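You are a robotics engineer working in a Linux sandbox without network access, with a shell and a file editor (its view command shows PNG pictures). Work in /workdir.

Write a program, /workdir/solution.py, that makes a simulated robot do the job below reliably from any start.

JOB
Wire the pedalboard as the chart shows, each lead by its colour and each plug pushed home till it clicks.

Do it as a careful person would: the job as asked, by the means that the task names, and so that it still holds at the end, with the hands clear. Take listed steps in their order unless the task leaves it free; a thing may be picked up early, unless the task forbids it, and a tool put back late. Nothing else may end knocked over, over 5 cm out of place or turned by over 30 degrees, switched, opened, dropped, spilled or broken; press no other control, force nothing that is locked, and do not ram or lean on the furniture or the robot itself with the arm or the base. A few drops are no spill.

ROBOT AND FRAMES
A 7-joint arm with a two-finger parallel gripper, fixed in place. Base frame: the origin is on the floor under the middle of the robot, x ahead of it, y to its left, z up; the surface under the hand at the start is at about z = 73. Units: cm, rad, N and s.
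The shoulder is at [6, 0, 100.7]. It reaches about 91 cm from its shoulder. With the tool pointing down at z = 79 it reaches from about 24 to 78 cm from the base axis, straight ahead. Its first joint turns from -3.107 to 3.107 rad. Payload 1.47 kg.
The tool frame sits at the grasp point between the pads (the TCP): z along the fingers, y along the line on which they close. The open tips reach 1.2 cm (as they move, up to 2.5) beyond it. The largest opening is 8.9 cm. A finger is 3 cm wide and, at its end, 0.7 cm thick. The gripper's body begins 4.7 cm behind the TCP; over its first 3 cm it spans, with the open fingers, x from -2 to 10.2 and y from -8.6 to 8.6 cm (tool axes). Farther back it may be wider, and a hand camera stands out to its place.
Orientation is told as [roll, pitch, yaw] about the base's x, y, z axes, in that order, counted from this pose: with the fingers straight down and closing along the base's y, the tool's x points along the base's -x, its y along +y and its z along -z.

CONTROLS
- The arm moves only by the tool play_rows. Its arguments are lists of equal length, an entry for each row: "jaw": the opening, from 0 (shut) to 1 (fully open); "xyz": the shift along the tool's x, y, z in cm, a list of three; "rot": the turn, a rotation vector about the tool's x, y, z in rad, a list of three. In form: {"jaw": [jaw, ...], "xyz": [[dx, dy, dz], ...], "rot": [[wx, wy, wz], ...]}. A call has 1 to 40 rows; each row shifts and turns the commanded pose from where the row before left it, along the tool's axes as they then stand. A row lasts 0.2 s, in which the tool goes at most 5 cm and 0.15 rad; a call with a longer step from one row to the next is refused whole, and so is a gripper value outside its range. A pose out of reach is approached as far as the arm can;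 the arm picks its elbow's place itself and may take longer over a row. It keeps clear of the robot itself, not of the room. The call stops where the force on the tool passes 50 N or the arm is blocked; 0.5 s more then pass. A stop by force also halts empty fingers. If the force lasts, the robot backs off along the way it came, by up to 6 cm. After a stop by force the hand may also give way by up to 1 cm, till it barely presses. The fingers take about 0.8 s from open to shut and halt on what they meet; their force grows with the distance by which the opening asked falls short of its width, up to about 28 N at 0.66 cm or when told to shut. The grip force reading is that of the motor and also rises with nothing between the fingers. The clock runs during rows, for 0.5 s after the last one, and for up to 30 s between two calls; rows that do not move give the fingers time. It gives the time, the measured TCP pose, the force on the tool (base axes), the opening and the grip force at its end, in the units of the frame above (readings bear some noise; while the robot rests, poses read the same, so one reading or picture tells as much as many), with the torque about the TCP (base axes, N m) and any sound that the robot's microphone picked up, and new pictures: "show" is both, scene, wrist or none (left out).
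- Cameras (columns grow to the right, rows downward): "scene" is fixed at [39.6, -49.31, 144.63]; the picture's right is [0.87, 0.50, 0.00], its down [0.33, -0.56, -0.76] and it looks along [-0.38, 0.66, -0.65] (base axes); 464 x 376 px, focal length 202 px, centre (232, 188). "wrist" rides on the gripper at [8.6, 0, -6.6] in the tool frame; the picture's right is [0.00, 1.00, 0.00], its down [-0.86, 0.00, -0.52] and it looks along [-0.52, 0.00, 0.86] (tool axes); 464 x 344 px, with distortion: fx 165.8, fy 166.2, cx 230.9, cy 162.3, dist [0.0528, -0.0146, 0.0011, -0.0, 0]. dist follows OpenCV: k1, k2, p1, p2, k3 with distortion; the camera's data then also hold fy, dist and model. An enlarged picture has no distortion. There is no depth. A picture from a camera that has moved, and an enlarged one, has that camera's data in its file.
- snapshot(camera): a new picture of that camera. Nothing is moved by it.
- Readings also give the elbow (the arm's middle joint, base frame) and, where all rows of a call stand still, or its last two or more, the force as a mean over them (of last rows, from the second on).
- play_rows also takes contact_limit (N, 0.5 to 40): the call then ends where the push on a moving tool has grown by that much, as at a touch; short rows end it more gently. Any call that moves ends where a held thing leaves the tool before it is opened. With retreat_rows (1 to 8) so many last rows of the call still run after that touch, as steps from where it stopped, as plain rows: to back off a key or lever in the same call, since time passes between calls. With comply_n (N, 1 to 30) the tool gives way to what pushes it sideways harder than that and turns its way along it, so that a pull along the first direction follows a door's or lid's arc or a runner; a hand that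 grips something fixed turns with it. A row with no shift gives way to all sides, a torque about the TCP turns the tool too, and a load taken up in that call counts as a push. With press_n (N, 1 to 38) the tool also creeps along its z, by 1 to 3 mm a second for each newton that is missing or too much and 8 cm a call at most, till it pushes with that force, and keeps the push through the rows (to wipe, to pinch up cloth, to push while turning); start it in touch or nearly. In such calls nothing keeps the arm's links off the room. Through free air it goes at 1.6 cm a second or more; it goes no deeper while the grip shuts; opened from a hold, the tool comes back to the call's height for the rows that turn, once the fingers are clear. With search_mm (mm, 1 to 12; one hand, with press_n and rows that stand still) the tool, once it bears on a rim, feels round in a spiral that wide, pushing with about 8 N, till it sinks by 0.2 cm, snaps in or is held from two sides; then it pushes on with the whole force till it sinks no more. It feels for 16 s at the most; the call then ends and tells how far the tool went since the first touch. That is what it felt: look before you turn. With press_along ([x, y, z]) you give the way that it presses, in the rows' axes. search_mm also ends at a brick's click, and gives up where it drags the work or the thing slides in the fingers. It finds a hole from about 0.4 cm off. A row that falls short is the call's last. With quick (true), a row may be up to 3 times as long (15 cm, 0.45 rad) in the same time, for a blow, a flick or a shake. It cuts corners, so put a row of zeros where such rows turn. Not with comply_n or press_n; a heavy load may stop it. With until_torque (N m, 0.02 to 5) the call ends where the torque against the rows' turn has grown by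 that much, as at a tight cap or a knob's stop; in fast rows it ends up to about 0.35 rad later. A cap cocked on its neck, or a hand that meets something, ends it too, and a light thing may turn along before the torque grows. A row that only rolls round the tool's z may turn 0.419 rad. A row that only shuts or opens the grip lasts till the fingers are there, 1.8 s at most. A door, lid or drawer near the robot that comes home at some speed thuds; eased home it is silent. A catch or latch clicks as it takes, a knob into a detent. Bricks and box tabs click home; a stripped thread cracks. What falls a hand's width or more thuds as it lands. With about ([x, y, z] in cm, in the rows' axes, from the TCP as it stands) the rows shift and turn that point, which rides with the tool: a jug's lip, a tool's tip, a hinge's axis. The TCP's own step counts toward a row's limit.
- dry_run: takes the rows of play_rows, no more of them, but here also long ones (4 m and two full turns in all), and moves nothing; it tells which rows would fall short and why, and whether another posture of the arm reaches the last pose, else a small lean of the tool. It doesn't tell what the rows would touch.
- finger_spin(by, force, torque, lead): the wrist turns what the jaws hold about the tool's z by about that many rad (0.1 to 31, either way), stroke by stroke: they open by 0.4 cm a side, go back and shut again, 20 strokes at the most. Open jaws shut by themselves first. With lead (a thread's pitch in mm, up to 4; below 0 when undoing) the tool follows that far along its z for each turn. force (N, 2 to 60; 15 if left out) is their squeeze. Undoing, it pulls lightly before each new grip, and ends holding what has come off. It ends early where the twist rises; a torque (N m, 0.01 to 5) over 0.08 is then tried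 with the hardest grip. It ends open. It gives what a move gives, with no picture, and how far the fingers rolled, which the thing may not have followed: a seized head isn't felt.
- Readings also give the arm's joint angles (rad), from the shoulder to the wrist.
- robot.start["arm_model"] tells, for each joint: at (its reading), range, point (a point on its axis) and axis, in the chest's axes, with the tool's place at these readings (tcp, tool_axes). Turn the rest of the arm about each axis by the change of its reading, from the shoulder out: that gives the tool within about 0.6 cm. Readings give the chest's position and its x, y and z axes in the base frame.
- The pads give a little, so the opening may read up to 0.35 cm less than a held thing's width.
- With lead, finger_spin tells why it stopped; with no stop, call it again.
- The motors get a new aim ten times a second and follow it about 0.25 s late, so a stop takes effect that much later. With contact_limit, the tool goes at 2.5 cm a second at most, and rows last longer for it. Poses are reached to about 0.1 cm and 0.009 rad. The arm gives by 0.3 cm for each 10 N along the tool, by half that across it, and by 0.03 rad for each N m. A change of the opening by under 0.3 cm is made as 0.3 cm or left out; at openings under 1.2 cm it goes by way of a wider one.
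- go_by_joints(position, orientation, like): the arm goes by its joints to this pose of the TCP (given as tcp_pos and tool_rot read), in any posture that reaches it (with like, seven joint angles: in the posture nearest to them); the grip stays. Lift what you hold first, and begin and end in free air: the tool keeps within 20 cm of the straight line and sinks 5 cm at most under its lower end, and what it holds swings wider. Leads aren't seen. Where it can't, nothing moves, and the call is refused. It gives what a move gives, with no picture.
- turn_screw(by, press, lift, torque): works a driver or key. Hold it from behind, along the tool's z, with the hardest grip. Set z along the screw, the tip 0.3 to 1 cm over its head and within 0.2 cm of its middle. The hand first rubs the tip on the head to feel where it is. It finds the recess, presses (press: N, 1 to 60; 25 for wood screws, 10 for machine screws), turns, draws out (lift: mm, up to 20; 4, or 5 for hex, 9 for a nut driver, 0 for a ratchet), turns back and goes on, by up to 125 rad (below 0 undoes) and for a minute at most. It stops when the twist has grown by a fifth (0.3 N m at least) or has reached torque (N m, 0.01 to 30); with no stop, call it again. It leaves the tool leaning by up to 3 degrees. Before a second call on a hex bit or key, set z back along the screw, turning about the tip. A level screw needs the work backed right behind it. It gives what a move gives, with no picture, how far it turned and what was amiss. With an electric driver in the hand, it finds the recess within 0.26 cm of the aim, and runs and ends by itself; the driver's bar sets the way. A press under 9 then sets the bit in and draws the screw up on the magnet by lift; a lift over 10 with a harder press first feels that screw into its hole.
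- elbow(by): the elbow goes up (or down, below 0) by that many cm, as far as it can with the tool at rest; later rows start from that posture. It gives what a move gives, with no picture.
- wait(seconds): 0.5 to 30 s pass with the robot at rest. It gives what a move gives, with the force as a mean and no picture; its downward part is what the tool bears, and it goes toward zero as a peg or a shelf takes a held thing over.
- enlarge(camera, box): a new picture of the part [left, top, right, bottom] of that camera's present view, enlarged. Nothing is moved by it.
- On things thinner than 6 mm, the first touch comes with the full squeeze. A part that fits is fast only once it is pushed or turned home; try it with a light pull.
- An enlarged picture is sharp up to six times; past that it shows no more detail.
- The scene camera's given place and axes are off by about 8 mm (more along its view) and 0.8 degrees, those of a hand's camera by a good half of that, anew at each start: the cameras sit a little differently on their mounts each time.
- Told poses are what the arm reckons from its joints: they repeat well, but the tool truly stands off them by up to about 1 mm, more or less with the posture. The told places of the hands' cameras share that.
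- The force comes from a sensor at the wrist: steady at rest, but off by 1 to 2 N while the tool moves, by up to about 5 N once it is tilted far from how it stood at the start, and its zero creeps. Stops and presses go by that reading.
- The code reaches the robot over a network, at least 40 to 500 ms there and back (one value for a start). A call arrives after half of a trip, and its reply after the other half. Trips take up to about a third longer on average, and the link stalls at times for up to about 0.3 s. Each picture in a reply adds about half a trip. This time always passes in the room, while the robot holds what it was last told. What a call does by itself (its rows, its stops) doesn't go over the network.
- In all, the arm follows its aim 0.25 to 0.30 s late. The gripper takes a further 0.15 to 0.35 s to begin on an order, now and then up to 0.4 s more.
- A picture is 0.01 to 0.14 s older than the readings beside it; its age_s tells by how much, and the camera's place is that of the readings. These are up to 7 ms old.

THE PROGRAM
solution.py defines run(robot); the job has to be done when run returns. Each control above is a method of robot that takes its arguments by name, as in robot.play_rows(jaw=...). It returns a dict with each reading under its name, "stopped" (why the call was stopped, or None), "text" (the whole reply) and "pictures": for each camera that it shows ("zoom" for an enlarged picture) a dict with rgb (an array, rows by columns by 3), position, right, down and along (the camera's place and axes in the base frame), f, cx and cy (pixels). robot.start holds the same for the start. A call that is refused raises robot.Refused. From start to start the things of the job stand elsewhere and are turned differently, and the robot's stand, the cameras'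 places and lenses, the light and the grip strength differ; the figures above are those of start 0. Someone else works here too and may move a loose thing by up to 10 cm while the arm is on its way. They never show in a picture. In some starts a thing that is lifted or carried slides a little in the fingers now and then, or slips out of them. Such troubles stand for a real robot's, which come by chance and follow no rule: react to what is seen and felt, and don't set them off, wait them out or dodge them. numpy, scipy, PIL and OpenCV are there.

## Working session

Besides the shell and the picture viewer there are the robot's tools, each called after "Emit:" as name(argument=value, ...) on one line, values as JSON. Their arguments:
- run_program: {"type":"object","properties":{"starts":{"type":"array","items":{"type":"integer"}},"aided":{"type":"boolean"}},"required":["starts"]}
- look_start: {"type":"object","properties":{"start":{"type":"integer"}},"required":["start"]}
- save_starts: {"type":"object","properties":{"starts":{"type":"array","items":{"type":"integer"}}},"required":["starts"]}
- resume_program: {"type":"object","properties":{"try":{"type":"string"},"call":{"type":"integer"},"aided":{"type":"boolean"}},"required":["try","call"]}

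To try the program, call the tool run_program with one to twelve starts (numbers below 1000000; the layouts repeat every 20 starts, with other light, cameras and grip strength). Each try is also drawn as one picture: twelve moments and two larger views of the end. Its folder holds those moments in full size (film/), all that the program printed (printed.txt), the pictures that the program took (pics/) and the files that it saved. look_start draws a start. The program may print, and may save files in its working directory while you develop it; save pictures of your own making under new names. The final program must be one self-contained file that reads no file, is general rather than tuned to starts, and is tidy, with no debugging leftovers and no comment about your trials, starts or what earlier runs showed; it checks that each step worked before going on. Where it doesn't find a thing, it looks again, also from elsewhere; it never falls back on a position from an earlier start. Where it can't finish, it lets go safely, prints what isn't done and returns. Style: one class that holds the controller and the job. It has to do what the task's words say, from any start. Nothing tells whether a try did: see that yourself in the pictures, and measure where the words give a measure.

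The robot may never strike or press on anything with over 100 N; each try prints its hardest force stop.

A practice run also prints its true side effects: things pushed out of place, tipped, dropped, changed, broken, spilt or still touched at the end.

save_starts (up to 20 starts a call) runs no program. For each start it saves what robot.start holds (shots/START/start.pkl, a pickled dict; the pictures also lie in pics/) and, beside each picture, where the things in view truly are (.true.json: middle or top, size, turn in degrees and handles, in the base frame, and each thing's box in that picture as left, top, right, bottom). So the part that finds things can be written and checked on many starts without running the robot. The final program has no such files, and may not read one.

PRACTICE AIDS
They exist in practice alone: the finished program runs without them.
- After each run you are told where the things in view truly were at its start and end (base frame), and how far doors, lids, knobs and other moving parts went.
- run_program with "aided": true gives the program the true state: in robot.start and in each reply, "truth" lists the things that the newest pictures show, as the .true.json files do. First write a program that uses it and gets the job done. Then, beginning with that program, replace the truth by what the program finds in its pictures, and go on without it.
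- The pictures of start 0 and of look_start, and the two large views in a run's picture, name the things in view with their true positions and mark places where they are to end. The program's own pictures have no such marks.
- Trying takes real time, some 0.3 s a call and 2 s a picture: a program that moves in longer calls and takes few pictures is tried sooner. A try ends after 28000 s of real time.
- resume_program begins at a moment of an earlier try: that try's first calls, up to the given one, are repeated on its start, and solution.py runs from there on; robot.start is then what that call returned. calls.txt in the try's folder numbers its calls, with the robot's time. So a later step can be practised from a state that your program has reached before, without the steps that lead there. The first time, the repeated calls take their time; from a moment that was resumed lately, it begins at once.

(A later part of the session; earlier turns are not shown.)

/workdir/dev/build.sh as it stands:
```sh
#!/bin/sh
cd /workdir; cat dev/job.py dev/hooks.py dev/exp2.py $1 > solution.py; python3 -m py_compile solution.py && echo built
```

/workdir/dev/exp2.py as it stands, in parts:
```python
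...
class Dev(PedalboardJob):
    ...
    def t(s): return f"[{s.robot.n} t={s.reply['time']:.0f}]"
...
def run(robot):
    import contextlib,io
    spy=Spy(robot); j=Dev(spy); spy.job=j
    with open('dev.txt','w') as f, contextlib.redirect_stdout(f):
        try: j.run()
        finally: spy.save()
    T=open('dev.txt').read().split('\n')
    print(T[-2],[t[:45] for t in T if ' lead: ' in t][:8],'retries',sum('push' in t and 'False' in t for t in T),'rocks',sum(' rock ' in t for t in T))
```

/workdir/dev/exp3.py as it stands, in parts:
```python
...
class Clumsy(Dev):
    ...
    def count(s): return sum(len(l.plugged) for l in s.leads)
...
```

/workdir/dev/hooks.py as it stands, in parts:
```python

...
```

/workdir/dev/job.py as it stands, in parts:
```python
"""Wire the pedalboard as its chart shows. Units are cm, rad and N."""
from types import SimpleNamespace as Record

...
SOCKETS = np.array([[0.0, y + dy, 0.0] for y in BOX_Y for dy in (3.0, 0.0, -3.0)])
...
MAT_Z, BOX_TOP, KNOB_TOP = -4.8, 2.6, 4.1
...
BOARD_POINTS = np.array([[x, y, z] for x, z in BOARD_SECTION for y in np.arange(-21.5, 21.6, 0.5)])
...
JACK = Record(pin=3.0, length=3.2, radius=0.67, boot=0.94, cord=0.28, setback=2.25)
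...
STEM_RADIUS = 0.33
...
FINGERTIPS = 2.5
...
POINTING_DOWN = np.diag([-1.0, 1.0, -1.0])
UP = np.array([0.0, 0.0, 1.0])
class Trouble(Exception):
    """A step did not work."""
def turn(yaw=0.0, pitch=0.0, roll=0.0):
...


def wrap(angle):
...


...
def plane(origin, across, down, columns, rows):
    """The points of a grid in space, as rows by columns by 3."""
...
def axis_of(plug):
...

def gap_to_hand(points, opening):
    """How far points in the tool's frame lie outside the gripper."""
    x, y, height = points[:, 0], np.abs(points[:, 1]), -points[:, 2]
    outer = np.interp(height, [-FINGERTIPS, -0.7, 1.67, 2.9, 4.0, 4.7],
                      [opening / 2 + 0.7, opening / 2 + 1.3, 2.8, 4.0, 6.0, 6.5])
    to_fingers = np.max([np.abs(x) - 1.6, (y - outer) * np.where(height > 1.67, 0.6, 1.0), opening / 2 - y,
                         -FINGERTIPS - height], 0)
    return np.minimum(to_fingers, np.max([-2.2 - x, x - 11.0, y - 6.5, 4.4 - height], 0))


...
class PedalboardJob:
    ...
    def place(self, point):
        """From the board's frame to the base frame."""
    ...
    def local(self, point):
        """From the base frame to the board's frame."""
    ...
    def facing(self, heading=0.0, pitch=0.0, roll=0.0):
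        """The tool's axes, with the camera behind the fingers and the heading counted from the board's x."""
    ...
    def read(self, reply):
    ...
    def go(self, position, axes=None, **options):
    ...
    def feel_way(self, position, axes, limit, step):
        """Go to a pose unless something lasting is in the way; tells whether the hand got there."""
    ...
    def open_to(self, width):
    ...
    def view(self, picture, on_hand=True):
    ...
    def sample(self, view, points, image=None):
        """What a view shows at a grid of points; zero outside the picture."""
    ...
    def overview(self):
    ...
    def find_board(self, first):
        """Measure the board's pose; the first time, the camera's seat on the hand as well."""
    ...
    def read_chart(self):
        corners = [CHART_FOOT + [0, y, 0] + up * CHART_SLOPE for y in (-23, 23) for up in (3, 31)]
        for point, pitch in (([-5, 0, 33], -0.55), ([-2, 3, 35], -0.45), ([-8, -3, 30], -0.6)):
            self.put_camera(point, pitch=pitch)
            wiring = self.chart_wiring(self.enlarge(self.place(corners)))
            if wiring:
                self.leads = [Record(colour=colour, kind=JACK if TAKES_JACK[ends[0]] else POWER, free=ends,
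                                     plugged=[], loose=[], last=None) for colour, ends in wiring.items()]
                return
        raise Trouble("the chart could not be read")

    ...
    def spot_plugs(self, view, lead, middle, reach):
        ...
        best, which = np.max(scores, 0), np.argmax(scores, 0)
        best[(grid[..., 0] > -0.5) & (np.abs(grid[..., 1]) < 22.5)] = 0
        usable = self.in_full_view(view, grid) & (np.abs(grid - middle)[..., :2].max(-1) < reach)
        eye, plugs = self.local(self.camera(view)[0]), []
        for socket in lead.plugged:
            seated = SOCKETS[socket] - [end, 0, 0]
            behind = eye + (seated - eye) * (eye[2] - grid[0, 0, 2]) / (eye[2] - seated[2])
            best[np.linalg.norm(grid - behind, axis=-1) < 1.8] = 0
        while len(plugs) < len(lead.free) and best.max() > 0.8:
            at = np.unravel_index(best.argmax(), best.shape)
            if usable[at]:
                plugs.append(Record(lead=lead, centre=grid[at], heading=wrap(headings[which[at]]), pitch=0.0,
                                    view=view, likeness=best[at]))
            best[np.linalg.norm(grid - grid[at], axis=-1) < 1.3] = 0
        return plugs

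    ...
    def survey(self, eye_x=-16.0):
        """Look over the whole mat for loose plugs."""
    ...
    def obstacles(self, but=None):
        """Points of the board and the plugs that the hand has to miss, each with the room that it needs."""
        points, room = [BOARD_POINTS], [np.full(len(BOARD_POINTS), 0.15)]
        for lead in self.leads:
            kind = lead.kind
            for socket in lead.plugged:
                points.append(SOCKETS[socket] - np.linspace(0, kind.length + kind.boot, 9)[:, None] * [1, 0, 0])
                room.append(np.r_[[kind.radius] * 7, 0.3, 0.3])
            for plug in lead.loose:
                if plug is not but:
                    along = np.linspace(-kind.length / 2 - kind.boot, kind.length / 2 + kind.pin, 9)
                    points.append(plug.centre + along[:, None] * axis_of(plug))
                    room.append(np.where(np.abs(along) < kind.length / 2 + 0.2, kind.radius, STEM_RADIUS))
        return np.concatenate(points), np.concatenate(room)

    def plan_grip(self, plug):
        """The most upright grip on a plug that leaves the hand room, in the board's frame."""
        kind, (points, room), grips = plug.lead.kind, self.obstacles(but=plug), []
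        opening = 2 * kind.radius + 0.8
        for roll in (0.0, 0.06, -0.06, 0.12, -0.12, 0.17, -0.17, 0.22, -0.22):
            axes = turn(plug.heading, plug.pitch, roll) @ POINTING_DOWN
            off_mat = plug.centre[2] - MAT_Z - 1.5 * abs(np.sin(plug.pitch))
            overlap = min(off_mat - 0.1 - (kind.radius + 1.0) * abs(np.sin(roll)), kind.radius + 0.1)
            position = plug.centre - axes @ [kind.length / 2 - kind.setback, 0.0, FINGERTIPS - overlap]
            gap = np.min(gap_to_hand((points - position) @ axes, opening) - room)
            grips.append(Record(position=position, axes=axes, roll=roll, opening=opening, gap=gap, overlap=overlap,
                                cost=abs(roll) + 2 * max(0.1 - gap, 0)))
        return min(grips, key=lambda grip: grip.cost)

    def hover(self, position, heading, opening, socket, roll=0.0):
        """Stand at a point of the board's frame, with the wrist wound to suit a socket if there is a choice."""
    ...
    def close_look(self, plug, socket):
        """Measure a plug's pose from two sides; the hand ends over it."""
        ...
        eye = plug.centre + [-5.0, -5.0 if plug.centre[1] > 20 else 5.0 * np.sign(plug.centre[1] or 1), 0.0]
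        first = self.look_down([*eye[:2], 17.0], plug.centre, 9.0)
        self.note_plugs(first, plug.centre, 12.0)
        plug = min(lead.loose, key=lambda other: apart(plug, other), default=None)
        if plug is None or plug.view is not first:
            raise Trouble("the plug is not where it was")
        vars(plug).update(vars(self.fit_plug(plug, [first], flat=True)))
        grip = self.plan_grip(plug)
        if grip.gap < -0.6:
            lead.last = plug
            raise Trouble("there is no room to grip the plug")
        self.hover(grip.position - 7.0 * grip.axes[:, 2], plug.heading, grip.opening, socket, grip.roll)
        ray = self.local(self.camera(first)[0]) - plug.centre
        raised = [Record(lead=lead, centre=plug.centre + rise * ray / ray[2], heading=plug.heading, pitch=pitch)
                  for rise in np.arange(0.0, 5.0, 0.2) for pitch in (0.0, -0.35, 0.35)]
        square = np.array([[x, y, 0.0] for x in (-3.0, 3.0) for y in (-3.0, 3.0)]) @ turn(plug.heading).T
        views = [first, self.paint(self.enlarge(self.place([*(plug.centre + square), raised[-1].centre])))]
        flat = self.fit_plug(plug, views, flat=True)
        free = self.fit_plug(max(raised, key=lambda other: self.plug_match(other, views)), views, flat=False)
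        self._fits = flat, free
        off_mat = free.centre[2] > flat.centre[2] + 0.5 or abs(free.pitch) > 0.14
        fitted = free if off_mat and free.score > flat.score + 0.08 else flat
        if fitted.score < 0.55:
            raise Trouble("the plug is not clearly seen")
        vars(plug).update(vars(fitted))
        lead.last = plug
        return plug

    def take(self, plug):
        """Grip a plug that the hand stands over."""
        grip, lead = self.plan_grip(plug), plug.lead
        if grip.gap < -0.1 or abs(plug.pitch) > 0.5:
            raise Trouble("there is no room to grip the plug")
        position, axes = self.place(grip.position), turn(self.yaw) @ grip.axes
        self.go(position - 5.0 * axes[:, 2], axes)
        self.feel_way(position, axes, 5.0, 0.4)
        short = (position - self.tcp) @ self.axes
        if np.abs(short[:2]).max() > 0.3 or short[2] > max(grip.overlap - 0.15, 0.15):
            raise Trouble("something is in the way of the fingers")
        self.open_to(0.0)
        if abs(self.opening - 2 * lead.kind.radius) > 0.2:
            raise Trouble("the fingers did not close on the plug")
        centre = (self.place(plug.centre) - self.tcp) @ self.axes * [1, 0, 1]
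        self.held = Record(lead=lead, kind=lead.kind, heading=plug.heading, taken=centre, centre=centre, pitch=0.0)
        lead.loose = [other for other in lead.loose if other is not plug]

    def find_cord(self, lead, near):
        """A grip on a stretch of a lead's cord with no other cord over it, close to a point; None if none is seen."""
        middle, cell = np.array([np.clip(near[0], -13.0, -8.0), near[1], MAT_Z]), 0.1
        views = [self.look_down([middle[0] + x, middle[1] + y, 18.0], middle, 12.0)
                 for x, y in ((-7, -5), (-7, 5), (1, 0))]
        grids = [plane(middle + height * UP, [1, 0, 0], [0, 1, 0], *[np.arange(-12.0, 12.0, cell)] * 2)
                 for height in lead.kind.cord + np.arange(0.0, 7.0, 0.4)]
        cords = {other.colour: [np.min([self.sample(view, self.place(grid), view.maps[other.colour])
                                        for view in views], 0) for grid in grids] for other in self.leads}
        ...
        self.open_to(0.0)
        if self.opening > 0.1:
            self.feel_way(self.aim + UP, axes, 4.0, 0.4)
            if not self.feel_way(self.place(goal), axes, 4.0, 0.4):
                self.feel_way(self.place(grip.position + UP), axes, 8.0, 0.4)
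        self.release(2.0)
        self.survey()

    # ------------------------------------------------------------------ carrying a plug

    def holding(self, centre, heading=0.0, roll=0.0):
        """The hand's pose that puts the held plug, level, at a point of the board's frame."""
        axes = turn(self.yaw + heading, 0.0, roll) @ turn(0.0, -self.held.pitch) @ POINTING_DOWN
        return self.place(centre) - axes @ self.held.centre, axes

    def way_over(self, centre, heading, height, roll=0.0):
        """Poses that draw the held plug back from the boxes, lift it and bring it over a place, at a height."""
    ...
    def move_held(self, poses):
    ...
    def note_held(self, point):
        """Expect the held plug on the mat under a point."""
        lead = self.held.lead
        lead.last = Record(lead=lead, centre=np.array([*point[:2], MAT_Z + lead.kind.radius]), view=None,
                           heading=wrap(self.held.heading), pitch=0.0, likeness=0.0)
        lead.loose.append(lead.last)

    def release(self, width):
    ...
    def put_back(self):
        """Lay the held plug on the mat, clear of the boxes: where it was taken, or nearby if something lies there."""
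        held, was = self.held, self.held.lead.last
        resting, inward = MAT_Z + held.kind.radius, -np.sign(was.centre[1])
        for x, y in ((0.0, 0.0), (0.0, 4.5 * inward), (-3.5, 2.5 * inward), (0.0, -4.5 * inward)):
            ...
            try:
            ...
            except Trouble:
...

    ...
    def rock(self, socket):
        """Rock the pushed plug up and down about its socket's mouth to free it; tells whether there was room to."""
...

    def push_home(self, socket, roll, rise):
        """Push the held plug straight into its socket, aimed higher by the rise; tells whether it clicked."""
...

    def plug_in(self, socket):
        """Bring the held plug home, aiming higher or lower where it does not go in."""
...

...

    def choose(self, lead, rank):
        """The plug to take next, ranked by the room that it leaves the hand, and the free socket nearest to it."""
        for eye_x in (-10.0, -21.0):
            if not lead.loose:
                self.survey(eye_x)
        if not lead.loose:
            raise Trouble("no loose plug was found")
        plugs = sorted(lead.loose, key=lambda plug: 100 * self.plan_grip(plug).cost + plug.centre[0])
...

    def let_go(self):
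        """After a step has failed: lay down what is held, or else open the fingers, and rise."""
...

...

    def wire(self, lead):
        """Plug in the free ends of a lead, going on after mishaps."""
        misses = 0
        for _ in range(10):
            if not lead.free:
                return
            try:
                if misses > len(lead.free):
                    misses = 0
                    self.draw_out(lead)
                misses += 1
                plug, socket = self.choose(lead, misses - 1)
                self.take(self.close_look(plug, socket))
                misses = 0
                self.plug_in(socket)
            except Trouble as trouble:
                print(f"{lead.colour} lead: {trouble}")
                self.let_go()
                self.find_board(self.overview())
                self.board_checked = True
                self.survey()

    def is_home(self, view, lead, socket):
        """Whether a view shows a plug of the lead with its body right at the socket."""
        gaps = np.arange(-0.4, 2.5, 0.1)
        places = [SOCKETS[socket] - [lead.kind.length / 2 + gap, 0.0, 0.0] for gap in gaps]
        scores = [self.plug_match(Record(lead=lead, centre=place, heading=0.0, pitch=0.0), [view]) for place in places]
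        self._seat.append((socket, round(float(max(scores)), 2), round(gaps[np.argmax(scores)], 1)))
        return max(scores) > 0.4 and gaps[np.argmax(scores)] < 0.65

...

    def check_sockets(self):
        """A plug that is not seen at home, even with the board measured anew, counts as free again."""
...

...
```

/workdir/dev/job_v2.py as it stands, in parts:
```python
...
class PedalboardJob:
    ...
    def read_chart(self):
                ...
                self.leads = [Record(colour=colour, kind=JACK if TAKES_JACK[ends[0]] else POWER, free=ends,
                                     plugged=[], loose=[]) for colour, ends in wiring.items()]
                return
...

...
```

```bash
cd /workdir/dev; cp job.py job_v5.py; cat > p1.py <<'EOF'
s=open('job.py').read()
def rep(a,b):
    global s
    assert s.count(a)==1,(s.count(a),a)
    s=s.replace(a,b)
def between(a,b,new):
    global s
    i=s.index(a); k=s.index(b,i); s=s[:i]+new+s[k:]
rep('from types import SimpleNamespace as Record','from itertools import product\nfrom types import SimpleNamespace as Record')
rep('''def gap_to_hand(points, opening):''','''def spine(plug):
    """Points along a plug, from its boot to its tip, and its radius at each."""
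    kind = plug.lead.kind
    along = np.linspace(-kind.length / 2 - kind.boot, kind.length / 2 + kind.pin, 9)
    radii = np.where(np.abs(along) < kind.length / 2 + 0.2, kind.radius, STEM_RADIUS)
    return plug.centre + along[:, None] * axis_of(plug), radii


def gap_to_hand(points, opening):''')
between('        points, room = [BOARD_POINTS]','    def plan_grip','''        parts = [(BOARD_POINTS, np.full(len(BOARD_POINTS), 0.15))]
        for lead in self.leads:
            behind = np.linspace(0, lead.kind.length + lead.kind.boot, 9)[:, None] * [1, 0, 0]
            parts += [(SOCKETS[socket] - behind, [lead.kind.radius] * 7 + [0.3] * 2) for socket in lead.plugged]
            parts += [spine(plug) for plug in lead.loose if plug is not but]
        return [np.concatenate(column) for column in zip(*parts)]

''')
rep('best.max() > 0.8:','best.max() > 0.72:')
rep('''        if grip.gap < -0.6:
            lead.last = plug
            raise Trouble("there is no room to grip the plug")
        self.hover(grip.position - 7.0 * grip.axes[:, 2], plug.heading, grip.opening, socket, grip.roll)
''','''        over = grip.position - (7.0 if grip.gap > -0.6 else 10.0) * grip.axes[:, 2]
        self.hover(over, plug.heading, grip.opening, socket, grip.roll)
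''')
rep('''        raised = [Record(lead=lead, centre=plug.centre + rise * ray / ray[2], heading=plug.heading, pitch=pitch)
                  for rise in np.arange(0.0, 5.0, 0.2) for pitch in (0.0, -0.35, 0.35)]
''','''        raised = [Record(lead=lead, centre=plug.centre + rise * ray / ray[2], heading=plug.heading + veer, pitch=pitch)
                  for rise, veer, pitch in product(np.arange(0.0, 5.0, 0.2), (0.0, -0.5, 0.5), np.arange(-3, 4) * 0.35)]
''')
rep('''        vars(plug).update(vars(fitted))
        lead.last = plug
        return plug
''','''        vars(plug).update(vars(fitted))
        return plug
''')
rep('''        if grip.gap < -0.1 or abs(plug.pitch) > 0.5:
            raise Trouble("there is no room to grip the plug")
''','')
rep('''        self.held = Record(lead=lead, kind=lead.kind, heading=plug.heading, taken=centre, centre=centre, pitch=0.0)
''','''        self.held = Record(lead=lead, kind=lead.kind, was=plug, heading=plug.heading, taken=centre, centre=centre,
                           pitch=0.0)
''')
between('    def find_cord(','    # ------------------------------------------------------------------ carrying','''    def plan_pinch(self, plug, liking):
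        """An upright grip on any part of a plug, askew if need be, as near to a heading as the hand has room for."""
        kind, (points, room), (own, radii), pinches = plug.lead.kind, self.obstacles(but=plug), spine(plug), []
        stations = (0.0, 0.3 * kind.length, -0.35 * kind.length, -(kind.length + kind.boot) / 2)
        for along, heading, edge, opening in product(stations, np.arange(-1.5, 1.6, 0.25), (0.0, 1.0), (2.2, 3.0)):
            axes, position = turn(heading) @ POINTING_DOWN, plug.centre + along * axis_of(plug)
            position[2] = max(position[2] - 0.9, MAT_Z + 0.05) + FINGERTIPS
            position += edge * axes[:, 0]
            gap = min(np.min(gap_to_hand((own - position) @ axes, opening) - radii),
                      *(np.min(gap_to_hand((points - position) @ axes, width) - room) for width in (opening, 1.0)))
            cost = 10 * max(0.2 - gap, 0) + 0.4 * (abs(along) + edge) + abs(np.sin(heading - liking))
            pinches.append(Record(position=position, heading=heading, opening=opening, gap=gap, cost=cost))
        return min(pinches, key=lambda pinch: pinch.cost)

    def open_spot(self, plug):
        """A point of the mat near a plug, away from the boxes, where the plug's last view shows the fewest cords."""
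        xs, ys = np.arange(-17.0, -5.0, 0.2), plug.centre[1] + np.arange(-9.0, 9.0, 0.2)
        grid = plane(UP * (MAT_Z + 1.0), [1, 0, 0], [0, 1, 0], xs, ys)
        cords = np.max([plug.view.maps[lead.colour] for lead in self.leads if lead is not plug.lead] or [0], 0)
        clutter = cv2.GaussianBlur(self.sample(plug.view, self.place(grid), cords), (0, 0), 9.0)
        distance = np.linalg.norm((grid - plug.centre)[..., :2], axis=-1)
        cost = clutter + 0.01 * distance + (distance < 3.5) + (np.abs(grid[..., 0] + 11.0) > 3.0)
        return grid[np.unravel_index(cost.argmin(), cost.shape)]

    def draw_out(self, plug, socket, slant):
        """Pinch a plug that is hard to grip and drag it gently into the open."""
        pinch, spot = self.plan_pinch(plug, plug.heading + slant), self.open_spot(plug)
        if pinch.gap < -0.3:
            raise Trouble("there is no room to grip the plug")
        self.hover(pinch.position + 10.0 * UP, pinch.heading, pinch.opening, socket)
        axes = self.facing(pinch.heading)
        self.feel_way(self.place(pinch.position), axes, 7.0, 0.4)
        self.open_to(0.0)
        if self.opening > 0.1:
            x, y, z = self.local(self.tcp)
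            for point in ([min(x, -7.0), y, z + 0.3], [*spot[:2], z + 0.3]):
                if not self.feel_way(self.place(point), axes, 5.0, 0.4):
                    break
            self.feel_way([*self.aim[:2], self.origin[2] + MAT_Z + FINGERTIPS + 0.4], axes, 3.0, 0.4)
        self.release(pinch.opening)

''')
rep('''        lead = self.held.lead
        lead.last = Record(lead=lead, centre=np.array([*point[:2], MAT_Z + lead.kind.radius]), view=None,
                           heading=wrap(self.held.heading), pitch=0.0, likeness=0.0)
        lead.loose.append(lead.last)
''','''        lead = self.held.lead
        lead.loose.append(Record(lead=lead, centre=np.array([*point[:2], MAT_Z + lead.kind.radius]), view=None,
                                 heading=wrap(self.held.heading), pitch=0.0, likeness=0.0))
''')
rep('held, was = self.held, self.held.lead.last','held, was = self.held, self.held.was')
rep('plugged=[], loose=[], last=None)','plugged=[], loose=[])')
between('    def push_home(','    def plug_in(','''    def regrip(self):
        """Let a jack that is well into its socket settle in line with it, and grip it afresh."""
        self.go(self.tcp)
        self.open_to(2 * self.held.kind.radius + 0.5)
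        self.open_to(0.0)

    def push_home(self, socket, roll, rise):
        """Push the held plug straight into its socket, aimed higher by the rise; tells whether it clicked."""
        kind, board, offset = self.held.kind, turn(self.yaw), np.zeros(3)
        home, axes = self.holding(SOCKETS[socket] + [-kind.length / 2, 0.0, rise], 0.0, roll)
        for gap in (0.8, 0.3):
            offset = 0.5 * (offset + (self.aim - self.tcp) @ board)
            offset[0] = -kind.pin - gap
            self.go(home + board @ offset, axes, step=0.3)
        rest, push, freed, self.clicked = self.force, 0.0, 0, False
        offset[0] += 0.1
        while offset[0] < 1.3 and push < 19.0 and freed < 5 and not self.clicked:
            offset[0] += np.clip((17.0 - push) / 28.0, 0.2, 0.6)
            if self.go(home + board @ offset, axes, step=0.2):
                break
            push, reached = (rest - self.force) @ board[:, 0], (self.tcp - home) @ board[:, 0]
            self._push = offset[0], (self.tcp - home) @ board, (self.force - rest) @ board
            if push > 9.0 and reached < min(0.4 - kind.pin, -1.5):
                break
            if push > 17.5 and not self.clicked:
                if freed % 2 and reached > 1.5 - kind.pin:
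                    self.regrip()
                    offset = (self.aim - home) @ board
                elif not self.rock(socket):
                    break
                push, freed = (rest - self.force) @ board[:, 0], freed + 1
        if not self.clicked:
            self.go(self.tcp)
            out = home + board @ [-kind.pin - 1.4, *offset[1:]]
            if not self.feel_way(out, axes, 12.0, 0.4):
                self.regrip()
                self.move_held([(out, axes)])
        return self.clicked

''')
between('    def choose(','    def let_go(','''    def choose(self, lead, rank):
        """The plug to take next, ranked by the room that it leaves the hand, and the free socket nearest to it."""
        plugs = sorted(lead.loose, key=lambda plug: 100 * self.plan_grip(plug).cost + plug.centre[0])
        plug = plugs[rank % len(plugs)]
        return plug, min(lead.free, key=lambda socket: abs(SOCKETS[socket, 1] - plug.centre[1]))

''')
between('    def wire(self, lead)','    def is_home(','''    def wire(self, lead):
        """Plug in the free ends of a lead, going on after mishaps."""
        misses, slants = 0, cycle((0.0, 0.6, -0.6))
        for _ in range(10):
            for eye_x in (-10.0, -21.0):
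                if lead.free and not lead.loose:
                    self.survey(eye_x)
            if not lead.loose:
                return
            try:
                plug, socket = self.choose(lead, misses)
                misses += 1
                plug = self.close_look(plug, socket)
                if misses > len(lead.loose) + 1 or self.plan_grip(plug).gap < -0.1 or abs(plug.pitch) > 0.5:
                    self.draw_out(plug, socket, next(slants))
                    misses = 0
                    raise Trouble("the plug had to be drawn into the open")
                self.take(plug)
                misses = 0
                self.plug_in(socket)
            except Trouble as trouble:
                print(f"{lead.colour} lead: {trouble}")
                self.let_go()
                self.find_board(self.overview())
                self.board_checked = True
                self.survey()

''')
rep('from itertools import product','from itertools import cycle, product')
open('job.py','w').write(s)
e=open('exp2.py').read()
i=e.index('    def find_cord'); k=e.index('    def check_sockets')
e=e[:i]+'''    def plan_pinch(s,p,l):
        g=super().plan_pinch(p,l); print(s.t(),'  pinch',p.centre,round(p.heading,2),round(p.pitch,2),'->',g.position,f'h{g.heading:.2f} o{g.opening} gap {g.gap:.2f} spot',s.open_spot(p)); return g
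    def release(s,w):
        if sys._getframe(1).f_code.co_name=='draw_out': print(s.t(),'  dragged to',s.local(s.tcp),'open',s.opening)
        return super().release(w)
    def regrip(s):
        f,p=s.force,s.local(s.tcp); super().regrip(); print(s.t(),'  regrip',p,f@turn(s.yaw),'->',s.local(s.tcp),s.force@turn(s.yaw),s.opening,s.clicked)
'''+e[k:]
e=e.replace("'rocks',sum(' rock ' in t for t in T)","'rocks',sum(' rock ' in t for t in T),'regrips',sum(' regrip ' in t for t in T)")
open('exp2.py','w').write(e)
EOF
python3 p1.py; grep -n 'last' job.py | head -20; awk 'length>120' job.py
cat > exp4.py <<'EOF'

# ---- practice only: aim badly so that jacks bind, and regrip instead of rocking
class Askew(Dev):
    k=0
    def follow_slide(s,v):
        super().follow_slide(v)
        if s.held.kind is JACK and not getattr(s.held,'spoilt',0):
            s.held.spoilt=1; s.k+=1; d=(0.09,-0.09,0.12,-0.12,0.07,-0.07)[s.k%6]
            # tilt the plug about its tip
            tip=s.held.centre-np.array([4.6,0,0])
            a0=turn(0.0,-s.held.pitch)@POINTING_DOWN; s.held.pitch+=d; a1=turn(0.0,-s.held.pitch)@POINTING_DOWN
            tip=s.held.centre+a0.T@np.array([4.6,0,0]); s.held.centre=tip-a1.T@np.array([4.6,0,0])
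            print('   TILT',d)
Dev=Askew
EOF
./build.sh dev/exp4.py
```

```text
71:def zone(heading, first, last, right, left, cell):
75:    inside = (along > first) & (along < last) & (across > right) & (across < left)
168:        """Rows that lead through some poses in straight lines, from the pose last asked for."""
198:        """Go to a pose unless something lasting is in the way; tells whether the hand got there."""
222:        The hand faces the board near either end of its last joint's range; side, 1 or -1, tells which end.
244:        """Go by the joints to an easy posture near a place, with the elbow up and the last joint at an angle."""
717:        """A point of the mat near a plug, away from the boxes, where the plug's last view shows the fewest cords."""
1035:        """Soft leads that lie where the stiff ones will arch go first, the other soft ones last."""
built
```

```bash
cd /workdir/dev; python3 - <<'EOF'
s=open('job.py').read()
s=s.replace('''for lead in self.leads if lead is not plug.lead] or [0], 0)''','''for lead in self.leads], 0)''')
s=s.replace('''            if not lead.loose:
                return
            try:''','''            if not (lead.free and lead.loose):
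                return
            try:''')
open('job.py','w').write(s)
EOF
./build.sh dev/exp4.py
```

```text
built
```

Emit:
run_program(starts=[1,3,4], aided=true)

```text
start 1: the program ran to its end; ended at 745 s after 387 calls; force stops 0; side effects: none; picture: runs/017_start1/film.png
truly, at the start (base frame, cm): red patch lead middle [9.3, 65.1, 74.3]; red jack plug middle [16.1, 55.7, 74.7], turned 118.0 degrees; red jack plug middle [18.7, 58.3, 74.7], turned 134.0 degrees; blue patch lead middle [50.7, 23.8, 74.3]; blue jack plug middle [42.2, 29.5, 74.7], turned 127.0 degrees; blue jack plug middle [44.9, 32.2, 74.7], turned 169.0 degrees; yellow power lead middle [2.0, 61.1, 74.2]; yellow power plug middle [7.1, 53.3, 74.5], turned 140.0 degrees; yellow power plug middle [9.8, 55.9, 74.5], turned 141.0 degrees; white power lead middle [25.9, 37.2, 74.2]; white power plug middle [17.9, 42.5, 74.5], turned 129.0 degrees; white power plug middle [20.6, 45.2, 74.5], turned 134.0 degrees; purple power lead middle [46.1, 17.0, 74.2]; purple power plug middle [37.0, 23.4, 74.5], turned 135.0 degrees; purple power plug middle [39.7, 26.1, 74.5], turned 135.0 degrees
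truly, at the end (base frame, cm): red patch lead middle [25.1, 46.4, 77.0]; red jack plug middle [26.1, 58.4, 78.8], turned 106.0 degrees; red jack plug middle [36.7, 47.7, 78.8], turned -45.0 degrees; blue patch lead middle [35.4, 36.3, 77.4]; blue jack plug middle [44.3, 40.3, 78.8], turned 165.0 degrees; blue jack plug middle [41.1, 43.5, 78.8], turned -45.0 degrees; yellow power lead middle [20.6, 51.6, 77.2]; yellow power plug middle [23.5, 60.1, 78.8], turned -83.0 degrees; yellow power plug middle [28.9, 54.8, 78.8], turned -46.0 degrees; white power lead middle [32.2, 43.7, 76.5]; white power plug middle [31.0, 52.6, 78.8], turned -124.0 degrees; white power plug middle [38.5, 45.2, 78.8], turned -45.0 degrees; purple power lead middle [33.6, 38.3, 77.4]; purple power plug middle [46.0, 37.7, 78.8], turned -87.0 degrees; purple power plug middle [33.1, 50.5, 78.8], turned -44.0 degrees; pedalboard middle [40.2, 54.4, 78.4], turned -45.0 degrees
Done: all plugs have clicked home. [] retries 1 rocks 11 regrips 4

start 3: the program ran to its end; ended at 658 s after 378 calls; force stops 0; side effects: none; picture: runs/017_start3/film.png
truly, at the start (base frame, cm): red patch lead middle [8.1, 66.3, 74.3]; red jack plug middle [15.0, 56.8, 74.7], turned 125.0 degrees; red jack plug middle [17.6, 59.5, 74.7], turned 134.0 degrees; blue patch lead middle [49.8, 25.2, 74.3]; blue jack plug middle [41.3, 30.8, 74.7], turned 134.0 degrees; blue jack plug middle [44.0, 33.5, 74.7], turned 153.0 degrees; yellow power lead middle [0.9, 62.2, 74.2]; yellow power plug middle [6.1, 54.4, 74.5], turned 143.0 degrees; yellow power plug middle [8.7, 57.1, 74.5], turned 139.0 degrees; white power lead middle [24.9, 38.4, 74.2]; white power plug middle [16.9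, 43.7, 74.5], turned 132.0 degrees; white power plug middle [19.6, 46.4, 74.5], turned 132.0 degrees; purple power lead middle [45.2, 18.4, 74.2]; purple power plug middle [36.1, 24.7, 74.5], turned 130.0 degrees; purple power plug middle [38.8, 27.4, 74.5], turned 139.0 degrees; pedalboard middle [39.0, 55.5, 78.4], turned -45.0 degrees
truly, at the end (base frame, cm): red patch lead middle [24.1, 47.5, 77.1]; red jack plug middle [24.8, 59.5, 78.8], turned 27.0 degrees; red jack plug middle [35.7, 49.0, 78.8], turned -45.0 degrees; blue patch lead middle [34.3, 37.7, 77.3]; blue jack plug middle [43.3, 41.5, 78.8], turned -93.0 degrees; blue jack plug middle [40.0, 44.7, 78.8], turned -45.0 degrees; yellow power lead middle [19.5, 52.7, 77.2]; yellow power plug middle [22.3, 61.3, 78.8], turned 74.0 degrees; yellow power plug middle [27.7, 55.9, 78.8], turned -45.0 degrees; white power lead middle [30.9, 44.8, 76.6]; white power plug middle [29.9, 53.8, 78.8], turned -50.0 degrees; white power plug middle [37.4, 46.4, 78.8], turned -44.0 degrees; purple power lead middle [32.6, 39.4, 77.3]; purple power plug middle [45.0, 39.0, 78.8], turned -119.0 degrees; purple power plug middle [32.0, 51.7, 78.8], turned -44.0 degrees; pedalboard middle [39.1, 55.6, 78.4], turned -45.0 degrees
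Done: all plugs have clicked home. [] retries 1 rocks 9 regrips 3

start 4: the program ran to its end; ended at 835 s after 392 calls; force stops 0; side effects: none; picture: runs/017_start4/film.png
truly, at the start (base frame, cm): red patch lead middle [47.4, 38.8, 74.3]; red jack plug middle [45.5, 27.3, 74.7], turned 80.0 degrees; red jack plug middle [49.3, 27.3, 74.7], turned 89.0 degrees; blue patch lead middle [47.5, -19.7, 74.3]; blue jack plug middle [45.5, -9.7, 74.7], turned 89.0 degrees; blue jack plug middle [49.4, -9.7, 74.7], turned 107.0 degrees; yellow power lead middle [39.3, 41.0, 74.2]; yellow power plug middle [37.5, 31.9, 74.5], turned 98.0 degrees; yellow power plug middle [41.3, 31.9, 74.5], turned 94.0 degrees; white power lead middle [39.4, 7.2, 74.2]; white power plug middle [37.5, 16.6, 74.5], turned 87.0 degrees; white power plug middle [41.3, 16.6, 74.5], turned 87.0 degrees; purple power lead middle [39.5, -21.3, 74.2]; purple power plug middle [37.6, -10.4, 74.5], turned 85.0 degrees; purple power plug middle [41.4, -10.4, 74.5], turned 94.0 degrees
truly, at the end (base frame, cm): red patch lead middle [45.5, 14.2, 77.1]; red jack plug middle [54.6, 22.1, 78.8], turned -47.0 degrees; red jack plug middle [54.7, 7.0, 78.8], turned -90.0 degrees; blue patch lead middle [45.6, -0.1, 77.3]; blue jack plug middle [54.7, -3.6, 78.8], turned -119.0 degrees; blue jack plug middle [54.7, 0.9, 78.8], turned -90.0 degrees; yellow power lead middle [45.9, 21.1, 77.2]; yellow power plug middle [54.0, 25.2, 78.8], turned -33.0 degrees; yellow power plug middle [54.0, 17.6, 78.8], turned -91.0 degrees; white power lead middle [48.3, 7.5, 76.6]; white power plug middle [54.0, 14.5, 78.8], turned -114.0 degrees; white power plug middle [54.1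, 4.0, 78.8], turned -89.0 degrees; purple power lead middle [45.8, 2.5, 77.3]; purple power plug middle [54.1, -6.6, 78.8], turned 140.0 degrees; purple power plug middle [54.0, 11.6, 78.8], turned -90.0 degrees; pedalboard middle [61.8, 9.3, 78.4], turned -90.0 degrees
Done: all plugs have clicked home. [] retries 1 rocks 13 regrips 4
```

```bash
cd /workdir; for k in 1 3 4; do echo == $k; grep -E 'TILT|rock|regrip|push |stopped' runs/017_start$k/dev.txt | grep -A12 TILT | grep -vE '^--' | cut -c1-170 | head -48; done; cd dev; cat t22.py; python3 t22.py 017 3 2>&1 | tail -20
```

```text
== 1
   TILT -0.09
[115 t=237]   rock True -1.01 [-1.95  0.05 -0.01] [-21.21  -5.11   8.  ] -> [-5.94 -0.29 -2.9 ] False
[121 t=245]   regrip [-3.26 12.98  2.16] [-20.64  -4.4    3.8 ] -> [-3.19 12.95  2.07] [-0.64  0.07 -0.2 ] 1.35 False
[127 t=252]   push 2 True 0.0 0.70 [ 0.23  0.05 -0.34] [-10.04  -3.12   4.6 ] max 23.2
   TILT 0.12
[156 t=310]   rock True -0.98 [-1.92  0.   -0.04] [-19.45  -0.09   8.1 ] -> [-15.84   0.55   4.9 ] False
[158 t=315]   rock True -0.78 [-1.85  0.   -0.18] [-20.65  -0.44   6.7 ] -> [-17.68   0.12   4.6 ] False
[160 t=320]   rock True -0.58 [-1.72  0.03 -0.25] [-22.56  -0.8    8.  ] -> [-18.81  -0.02   4.3 ] False
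[162 t=325]   rock True -0.38 [-1.62  0.   -0.29] [-23.33  -1.01   6.7 ] -> [-20.79  -0.16   4.1 ] False
[165 t=330]   push 6 False 0.0 -0.38 [-1.62  0.   -0.29] [-22.98  -1.08   7.1 ] max 24.3
[176 t=346]   rock True -0.59 [-1.47  0.02 -0.2 ] [-20.58  -0.51   1.4 ] -> [-7.78  1.27 -7.  ] False
[181 t=353]   regrip [-3.32 -2.24  1.77] [-19.59   0.33  -2.3 ] -> [-3.33 -2.25  1.73] [-0.64  0.21 -0.4 ] 1.35 False
[186 t=359]   push 6 True 0.22 0.94 [ 0.53 -0.01 -0.35] [-7.92  0.56  0.9 ] max 20.6
   TILT -0.12
[213 t=415]   rock True -1.34 [-2.13 -0.04  0.  ] [-20.29   0.48   8.3 ] -> [-10.96   0.48   0.1 ] False
[216 t=421]   rock True -0.91 [-1.8  -0.01 -0.19] [-20.65  -0.3    5.1 ] -> [-3.61 -0.5  -7.5 ] False
[219 t=427]   rock True -0.21 [-1.15 -0.03 -0.43] [-18.74  -0.09  -1.3 ] -> [-10.18   0.41  -5.5 ] False
[224 t=434]   regrip [ -2.68 -12.88   2.11] [-19.94   1.11  -0.9 ] -> [ -2.68 -12.87   2.09] [-0.21  0.21 -0.2 ] 1.35 False
[227 t=438]   push 9 True 0.0 0.57 [ 0.18 -0.02 -0.47] [-9.26  0.63  4.6 ] max 21.9
   TILT 0.07
[256 t=497]   rock True -1.0 [-1.8   0.    0.05] [-17.82  -1.43   7.7 ] -> [-8.98 -0.36  4.3 ] False
[262 t=504]   regrip [-3.55 -8.23  1.78] [-19.16  -1.64  10.  ] -> [-3.63 -8.25  1.82] [-0.78 -0.5  -0.3 ] 1.35 False
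[266 t=511]   rock True -0.07 [-0.86  0.03  0.25] [-18.45  -1.64   8.  ] -> [-6.43 -1.21  3.5 ] False
[268 t=514]   push 8 True 0.0 0.62 [0.14 0.01 0.31] [-10.39  -0.79   5.2 ] max 21.7
[294 t=565]   push 10 True 0.0 0.43 [-0.    0.    0.01] [-8.27 -0.22  3.3 ] max 15.1
[322 t=625]   push 5 True 0.0 0.65 [0.16 0.01 0.01] [-12.02  -2.42   4.8 ] max 18.0
[348 t=674]   push 1 True 0.0 0.55 [0.06 0.02 0.05] [-9.12 -2.77  3.9 ] max 16.4
[376 t=726]   push 3 True 0.0 0.71 [ 0.15 -0.   -0.01] [-12.02  -1.99   2.5 ] max 16.8
== 3
   TILT -0.09
[115 t=216]   rock True -1.05 [-1.94  0.06 -0.01] [-21.38  -4.28   7.3 ] -> [-6.29  0.67 -2.5 ] False
[120 t=222]   regrip [-3.46 12.97  2.12] [-18.04  -2.39   1.4 ] -> [-3.46 12.95  2.16] [-0.64 -0.07 -0.3 ] 1.36 False
[125 t=229]   rock True -0.02 [-0.78  0.08 -0.21] [-18.13  -5.43   7.2 ] -> [-5.74 -1.6   2.7 ] False
[126 t=230]   push 2 True 0.0 0.39 [ 0.07  0.05 -0.17] [-8.21 -2.08  4.4 ] max 23.0
   TILT 0.12
[155 t=283]   rock True -1.13 [-2.04  0.04 -0.08] [-20.65  -1.03   7.8 ] -> [-17.04   0.01   4.1 ] False
[157 t=287]   rock True -0.93 [-1.9   0.03 -0.22] [-19.94  -0.75   5.5 ] -> [-19.94  -0.61   4.7 ] False
[161 t=292]   push 6 False 0.0 -0.93 [-1.9   0.03 -0.22] [-19.52  -0.75   5.9 ] max 22.1
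[174 t=308]   rock True 0.04 [-0.82 -0.   -0.28] [-20.09  -1.88   5.1 ] -> [-13.58  -0.22   0.5 ] False
[177 t=310]   push 6 True 0.22 0.91 [ 0.51  0.01 -0.41] [-10.18   0.47  -0.2 ] max 20.8
   TILT -0.12
[204 t=361]   rock True -1.3 [-2.08  0.02 -0.02] [-18.53   0.23   7.7 ] -> [-10.54   0.12  -0.8 ] False
[207 t=366]   rock True -0.86 [-1.76  0.05 -0.29] [-20.36   1.23   3.9 ] -> [-5.58  0.81 -6.9 ] False
[210 t=372]   rock True -0.24 [-1.26  0.02 -0.53] [-22.13   0.32   0.6 ] -> [-13.22   0.28  -3.2 ] False
[215 t=377]   regrip [ -2.95 -12.82   2.02] [-22.34   0.54   1.6 ] -> [ -2.96 -12.83   1.99] [-0.5  -0.21  0.1 ] 1.36 False
[219 t=381]   push 9 True 0.0 0.61 [ 0.33  0.04 -0.61] [-8.91 -0.24  4.5 ] max 22.4
   TILT 0.07
[249 t=437]   rock True -0.8 [-1.7   0.02  0.1 ] [-21.22  -0.74   9.7 ] -> [-8.63 -0.38  5.3 ] False
[254 t=442]   regrip [-3.48 -8.26  1.73] [-19.1   -1.18  10.1 ] -> [-3.47 -8.27  1.83] [-0.71 -0.28  0.3 ] 1.36 False
[259 t=447]   push 8 True 0.0 0.63 [0.18 0.05 0.3 ] [-9.76  0.19  4.5 ] max 23.3
[286 t=493]   push 10 True 0.0 0.57 [0.08 0.04 0.04] [-12.44   0.49   5.7 ] max 17.5
[314 t=547]   push 5 True 0.0 0.69 [ 0.11  0.05 -0.01] [-11.39  -1.71   3.3 ] max 17.9
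[340 t=590]   push 1 True 0.0 0.63 [0.07 0.08 0.05] [-9.27 -2.    3.  ] max 16.7
[367 t=636]   push 3 True 0.0 0.39 [ 0.1   0.03 -0.01] [-7.93 -1.66  2.8 ] max 14.7
== 4
   TILT -0.09
[115 t=266]   rock True -1.05 [-2.    0.07 -0.01] [-19.3   -2.98   5.5 ] -> [-8.3  -1.39 -3.  ] False
[120 t=274]   regrip [-3.46 12.86  2.13] [-17.8   -2.58   0.8 ] -> [-3.48 12.85  2.18] [-0.1  0.2 -0.1] 1.36 False
[125 t=283]   rock True -0.07 [-0.88  0.06 -0.21] [-18.4   -3.68  10.2 ] -> [-4.5 -1.6  3.1] False
[127 t=286]   push 2 True 0.0 0.71 [ 0.15  0.07 -0.16] [-10.1   -2.09   6.1 ] max 21.4
   TILT 0.12
[156 t=352]   rock True -1.13 [-2.03  0.02 -0.07] [-19.2   -0.18   8.6 ] -> [-16.2    0.12   5.6 ] False
[158 t=357]   rock True -0.93 [-1.93 -0.01 -0.18] [-21.    -0.38   8.7 ] -> [-16.8   -0.18   4.6 ] False
[160 t=362]   rock True -0.73 [-1.84  0.02 -0.25] [-21.8   -0.78   7.9 ] -> [-18.4   -0.48   4.7 ] False
[162 t=368]   rock True -0.53 [-1.75  0.03 -0.28] [-23.3   -1.18   7.2 ] -> [-21.6   -1.08   7.  ] False
[167 t=376]   push 6 False 0.0 -0.53 [-1.75  0.03 -0.28] [-23.2   -1.48   7.4 ] max 24.4
[178 t=393]   rock True -0.67 [-1.49  0.02 -0.26] [-18.7   -1.18   2.5 ] -> [-3.4 -0.9 -7.9] False
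[183 t=401]   regrip [-3.22 -2.34  1.84] [-19.5   -1.28  -1.  ] -> [-3.21 -2.31  1.78] [-0.2  0.1 -0.1] 1.36 False
[188 t=408]   push 6 True 0.22 0.81 [ 0.43  0.01 -0.46] [-11.    -1.39   6.6 ] max 19.6
   TILT -0.12
[215 t=468]   rock True -1.38 [-2.16 -0.02  0.03] [-19.2    1.02   9.3 ] -> [-7.4   0.91 -1.8 ] False
[218 t=475]   rock True -0.82 [-1.8  -0.01 -0.33] [-19.7    0.42   4.4 ] -> [-6.9   0.21 -7.2 ] False
[222 t=483]   rock True -0.04 [-1.12  0.01 -0.53] [-21.1    0.62  -0.6 ] -> [-14.2    0.61  -4.5 ] False
[226 t=489]   regrip [ -2.51 -13.     1.96] [-18.5    0.62  -2.9 ] -> [ -2.47 -12.97   2.01] [-0.6  0.1 -0.2] 1.36 False
[230 t=494]   push 9 True 0.0 0.72 [ 0.4  -0.03 -0.49] [-8.9   1.11  4.7 ] max 21.4
   TILT 0.07
[259 t=560]   rock True -0.99 [-1.8   0.03 -0.07] [-18.8   -1.18   8.6 ] -> [-15.9   -0.78   8.8 ] False
[261 t=565]   rock True -0.79 [-1.61  0.02 -0.03] [-20.1   -1.58  10.5 ] -> [-7.4  -0.69  4.8 ] False
[264 t=571]   rock True -0.24 [-0.95  0.02  0.09] [-18.1   -1.18  10.7 ] -> [-12.6   -0.49   8.2 ] False
[269 t=578]   regrip [-3.14 -8.34  1.7 ] [-20.9   -0.98  11.9 ] -> [-3.22 -8.36  1.68] [-0.2 -0.1  0. ] 1.36 False
[273 t=584]   push 8 True 0.0 0.70 [ 0.22 -0.    0.09] [-8.3  -0.29  4.  ] max 24.1
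[299 t=641]   push 10 True 0.0 0.37 [0.02 0.01 0.03] [-8.    0.61  4.  ] max 14.8
[327 t=704]   push 5 True 0.0 0.55 [ 0.08  0.07 -0.02] [-10.6    0.11   2.8 ] max 17.7
[354 t=758]   push 1 True 0.0 0.55 [0.04 0.03 0.04] [-11.4   -2.39   5.  ] max 18.1
[381 t=814]   push 3 True 0.0 0.64 [ 0.09 -0.   -0.03] [-12.    -0.69   3.3 ] max 17.2
from lg import *
np.set_printoptions(precision=2,suppress=True,linewidth=200)
j,L=load(sys.argv[1]); prev={}
o,y=L[30]['origin'],L[30]['yaw']; j.origin,j.yaw=o,y
for e in L:
    T=e['reply'].get('truth')
    if T and e['n']<int(sys.argv[2]):
        for t in T:
            if 'plug' not in t['name'] and 'lead' not in t['name']:
                c=j.local(t.get('centre',t.get('top')))
                if t['name'] not in prev or np.linalg.norm(c-prev[t['name']])>0.3:
                    print(e['n'],t['name'],c); prev[t['name']]=c
Traceback (most recent call last):
  File "/workdir/dev/t22.py", line 3, in <module>
    j,L=load(sys.argv[1]); prev={}
        ~~~~^^^^^^^^^^^^^
  File "/workdir/dev/lg.py", line 8, in load
    D=pickle.load(open(f'/workdir/runs/{run}/log.pkl','rb')); j=J.PedalboardJob(Fake(D['start'])); return j,D['log']
                  ~~~~^^^^^^^^^^^^^^^^^^^^^^^^^^^^^^^^^^^^^
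FileNotFoundError: [Errno 2] No such file or directory: '/workdir/runs/017/log.pkl'
```

```bash
cd /workdir/dev; ./build.sh dev/exp3.py
```

```text
built
```

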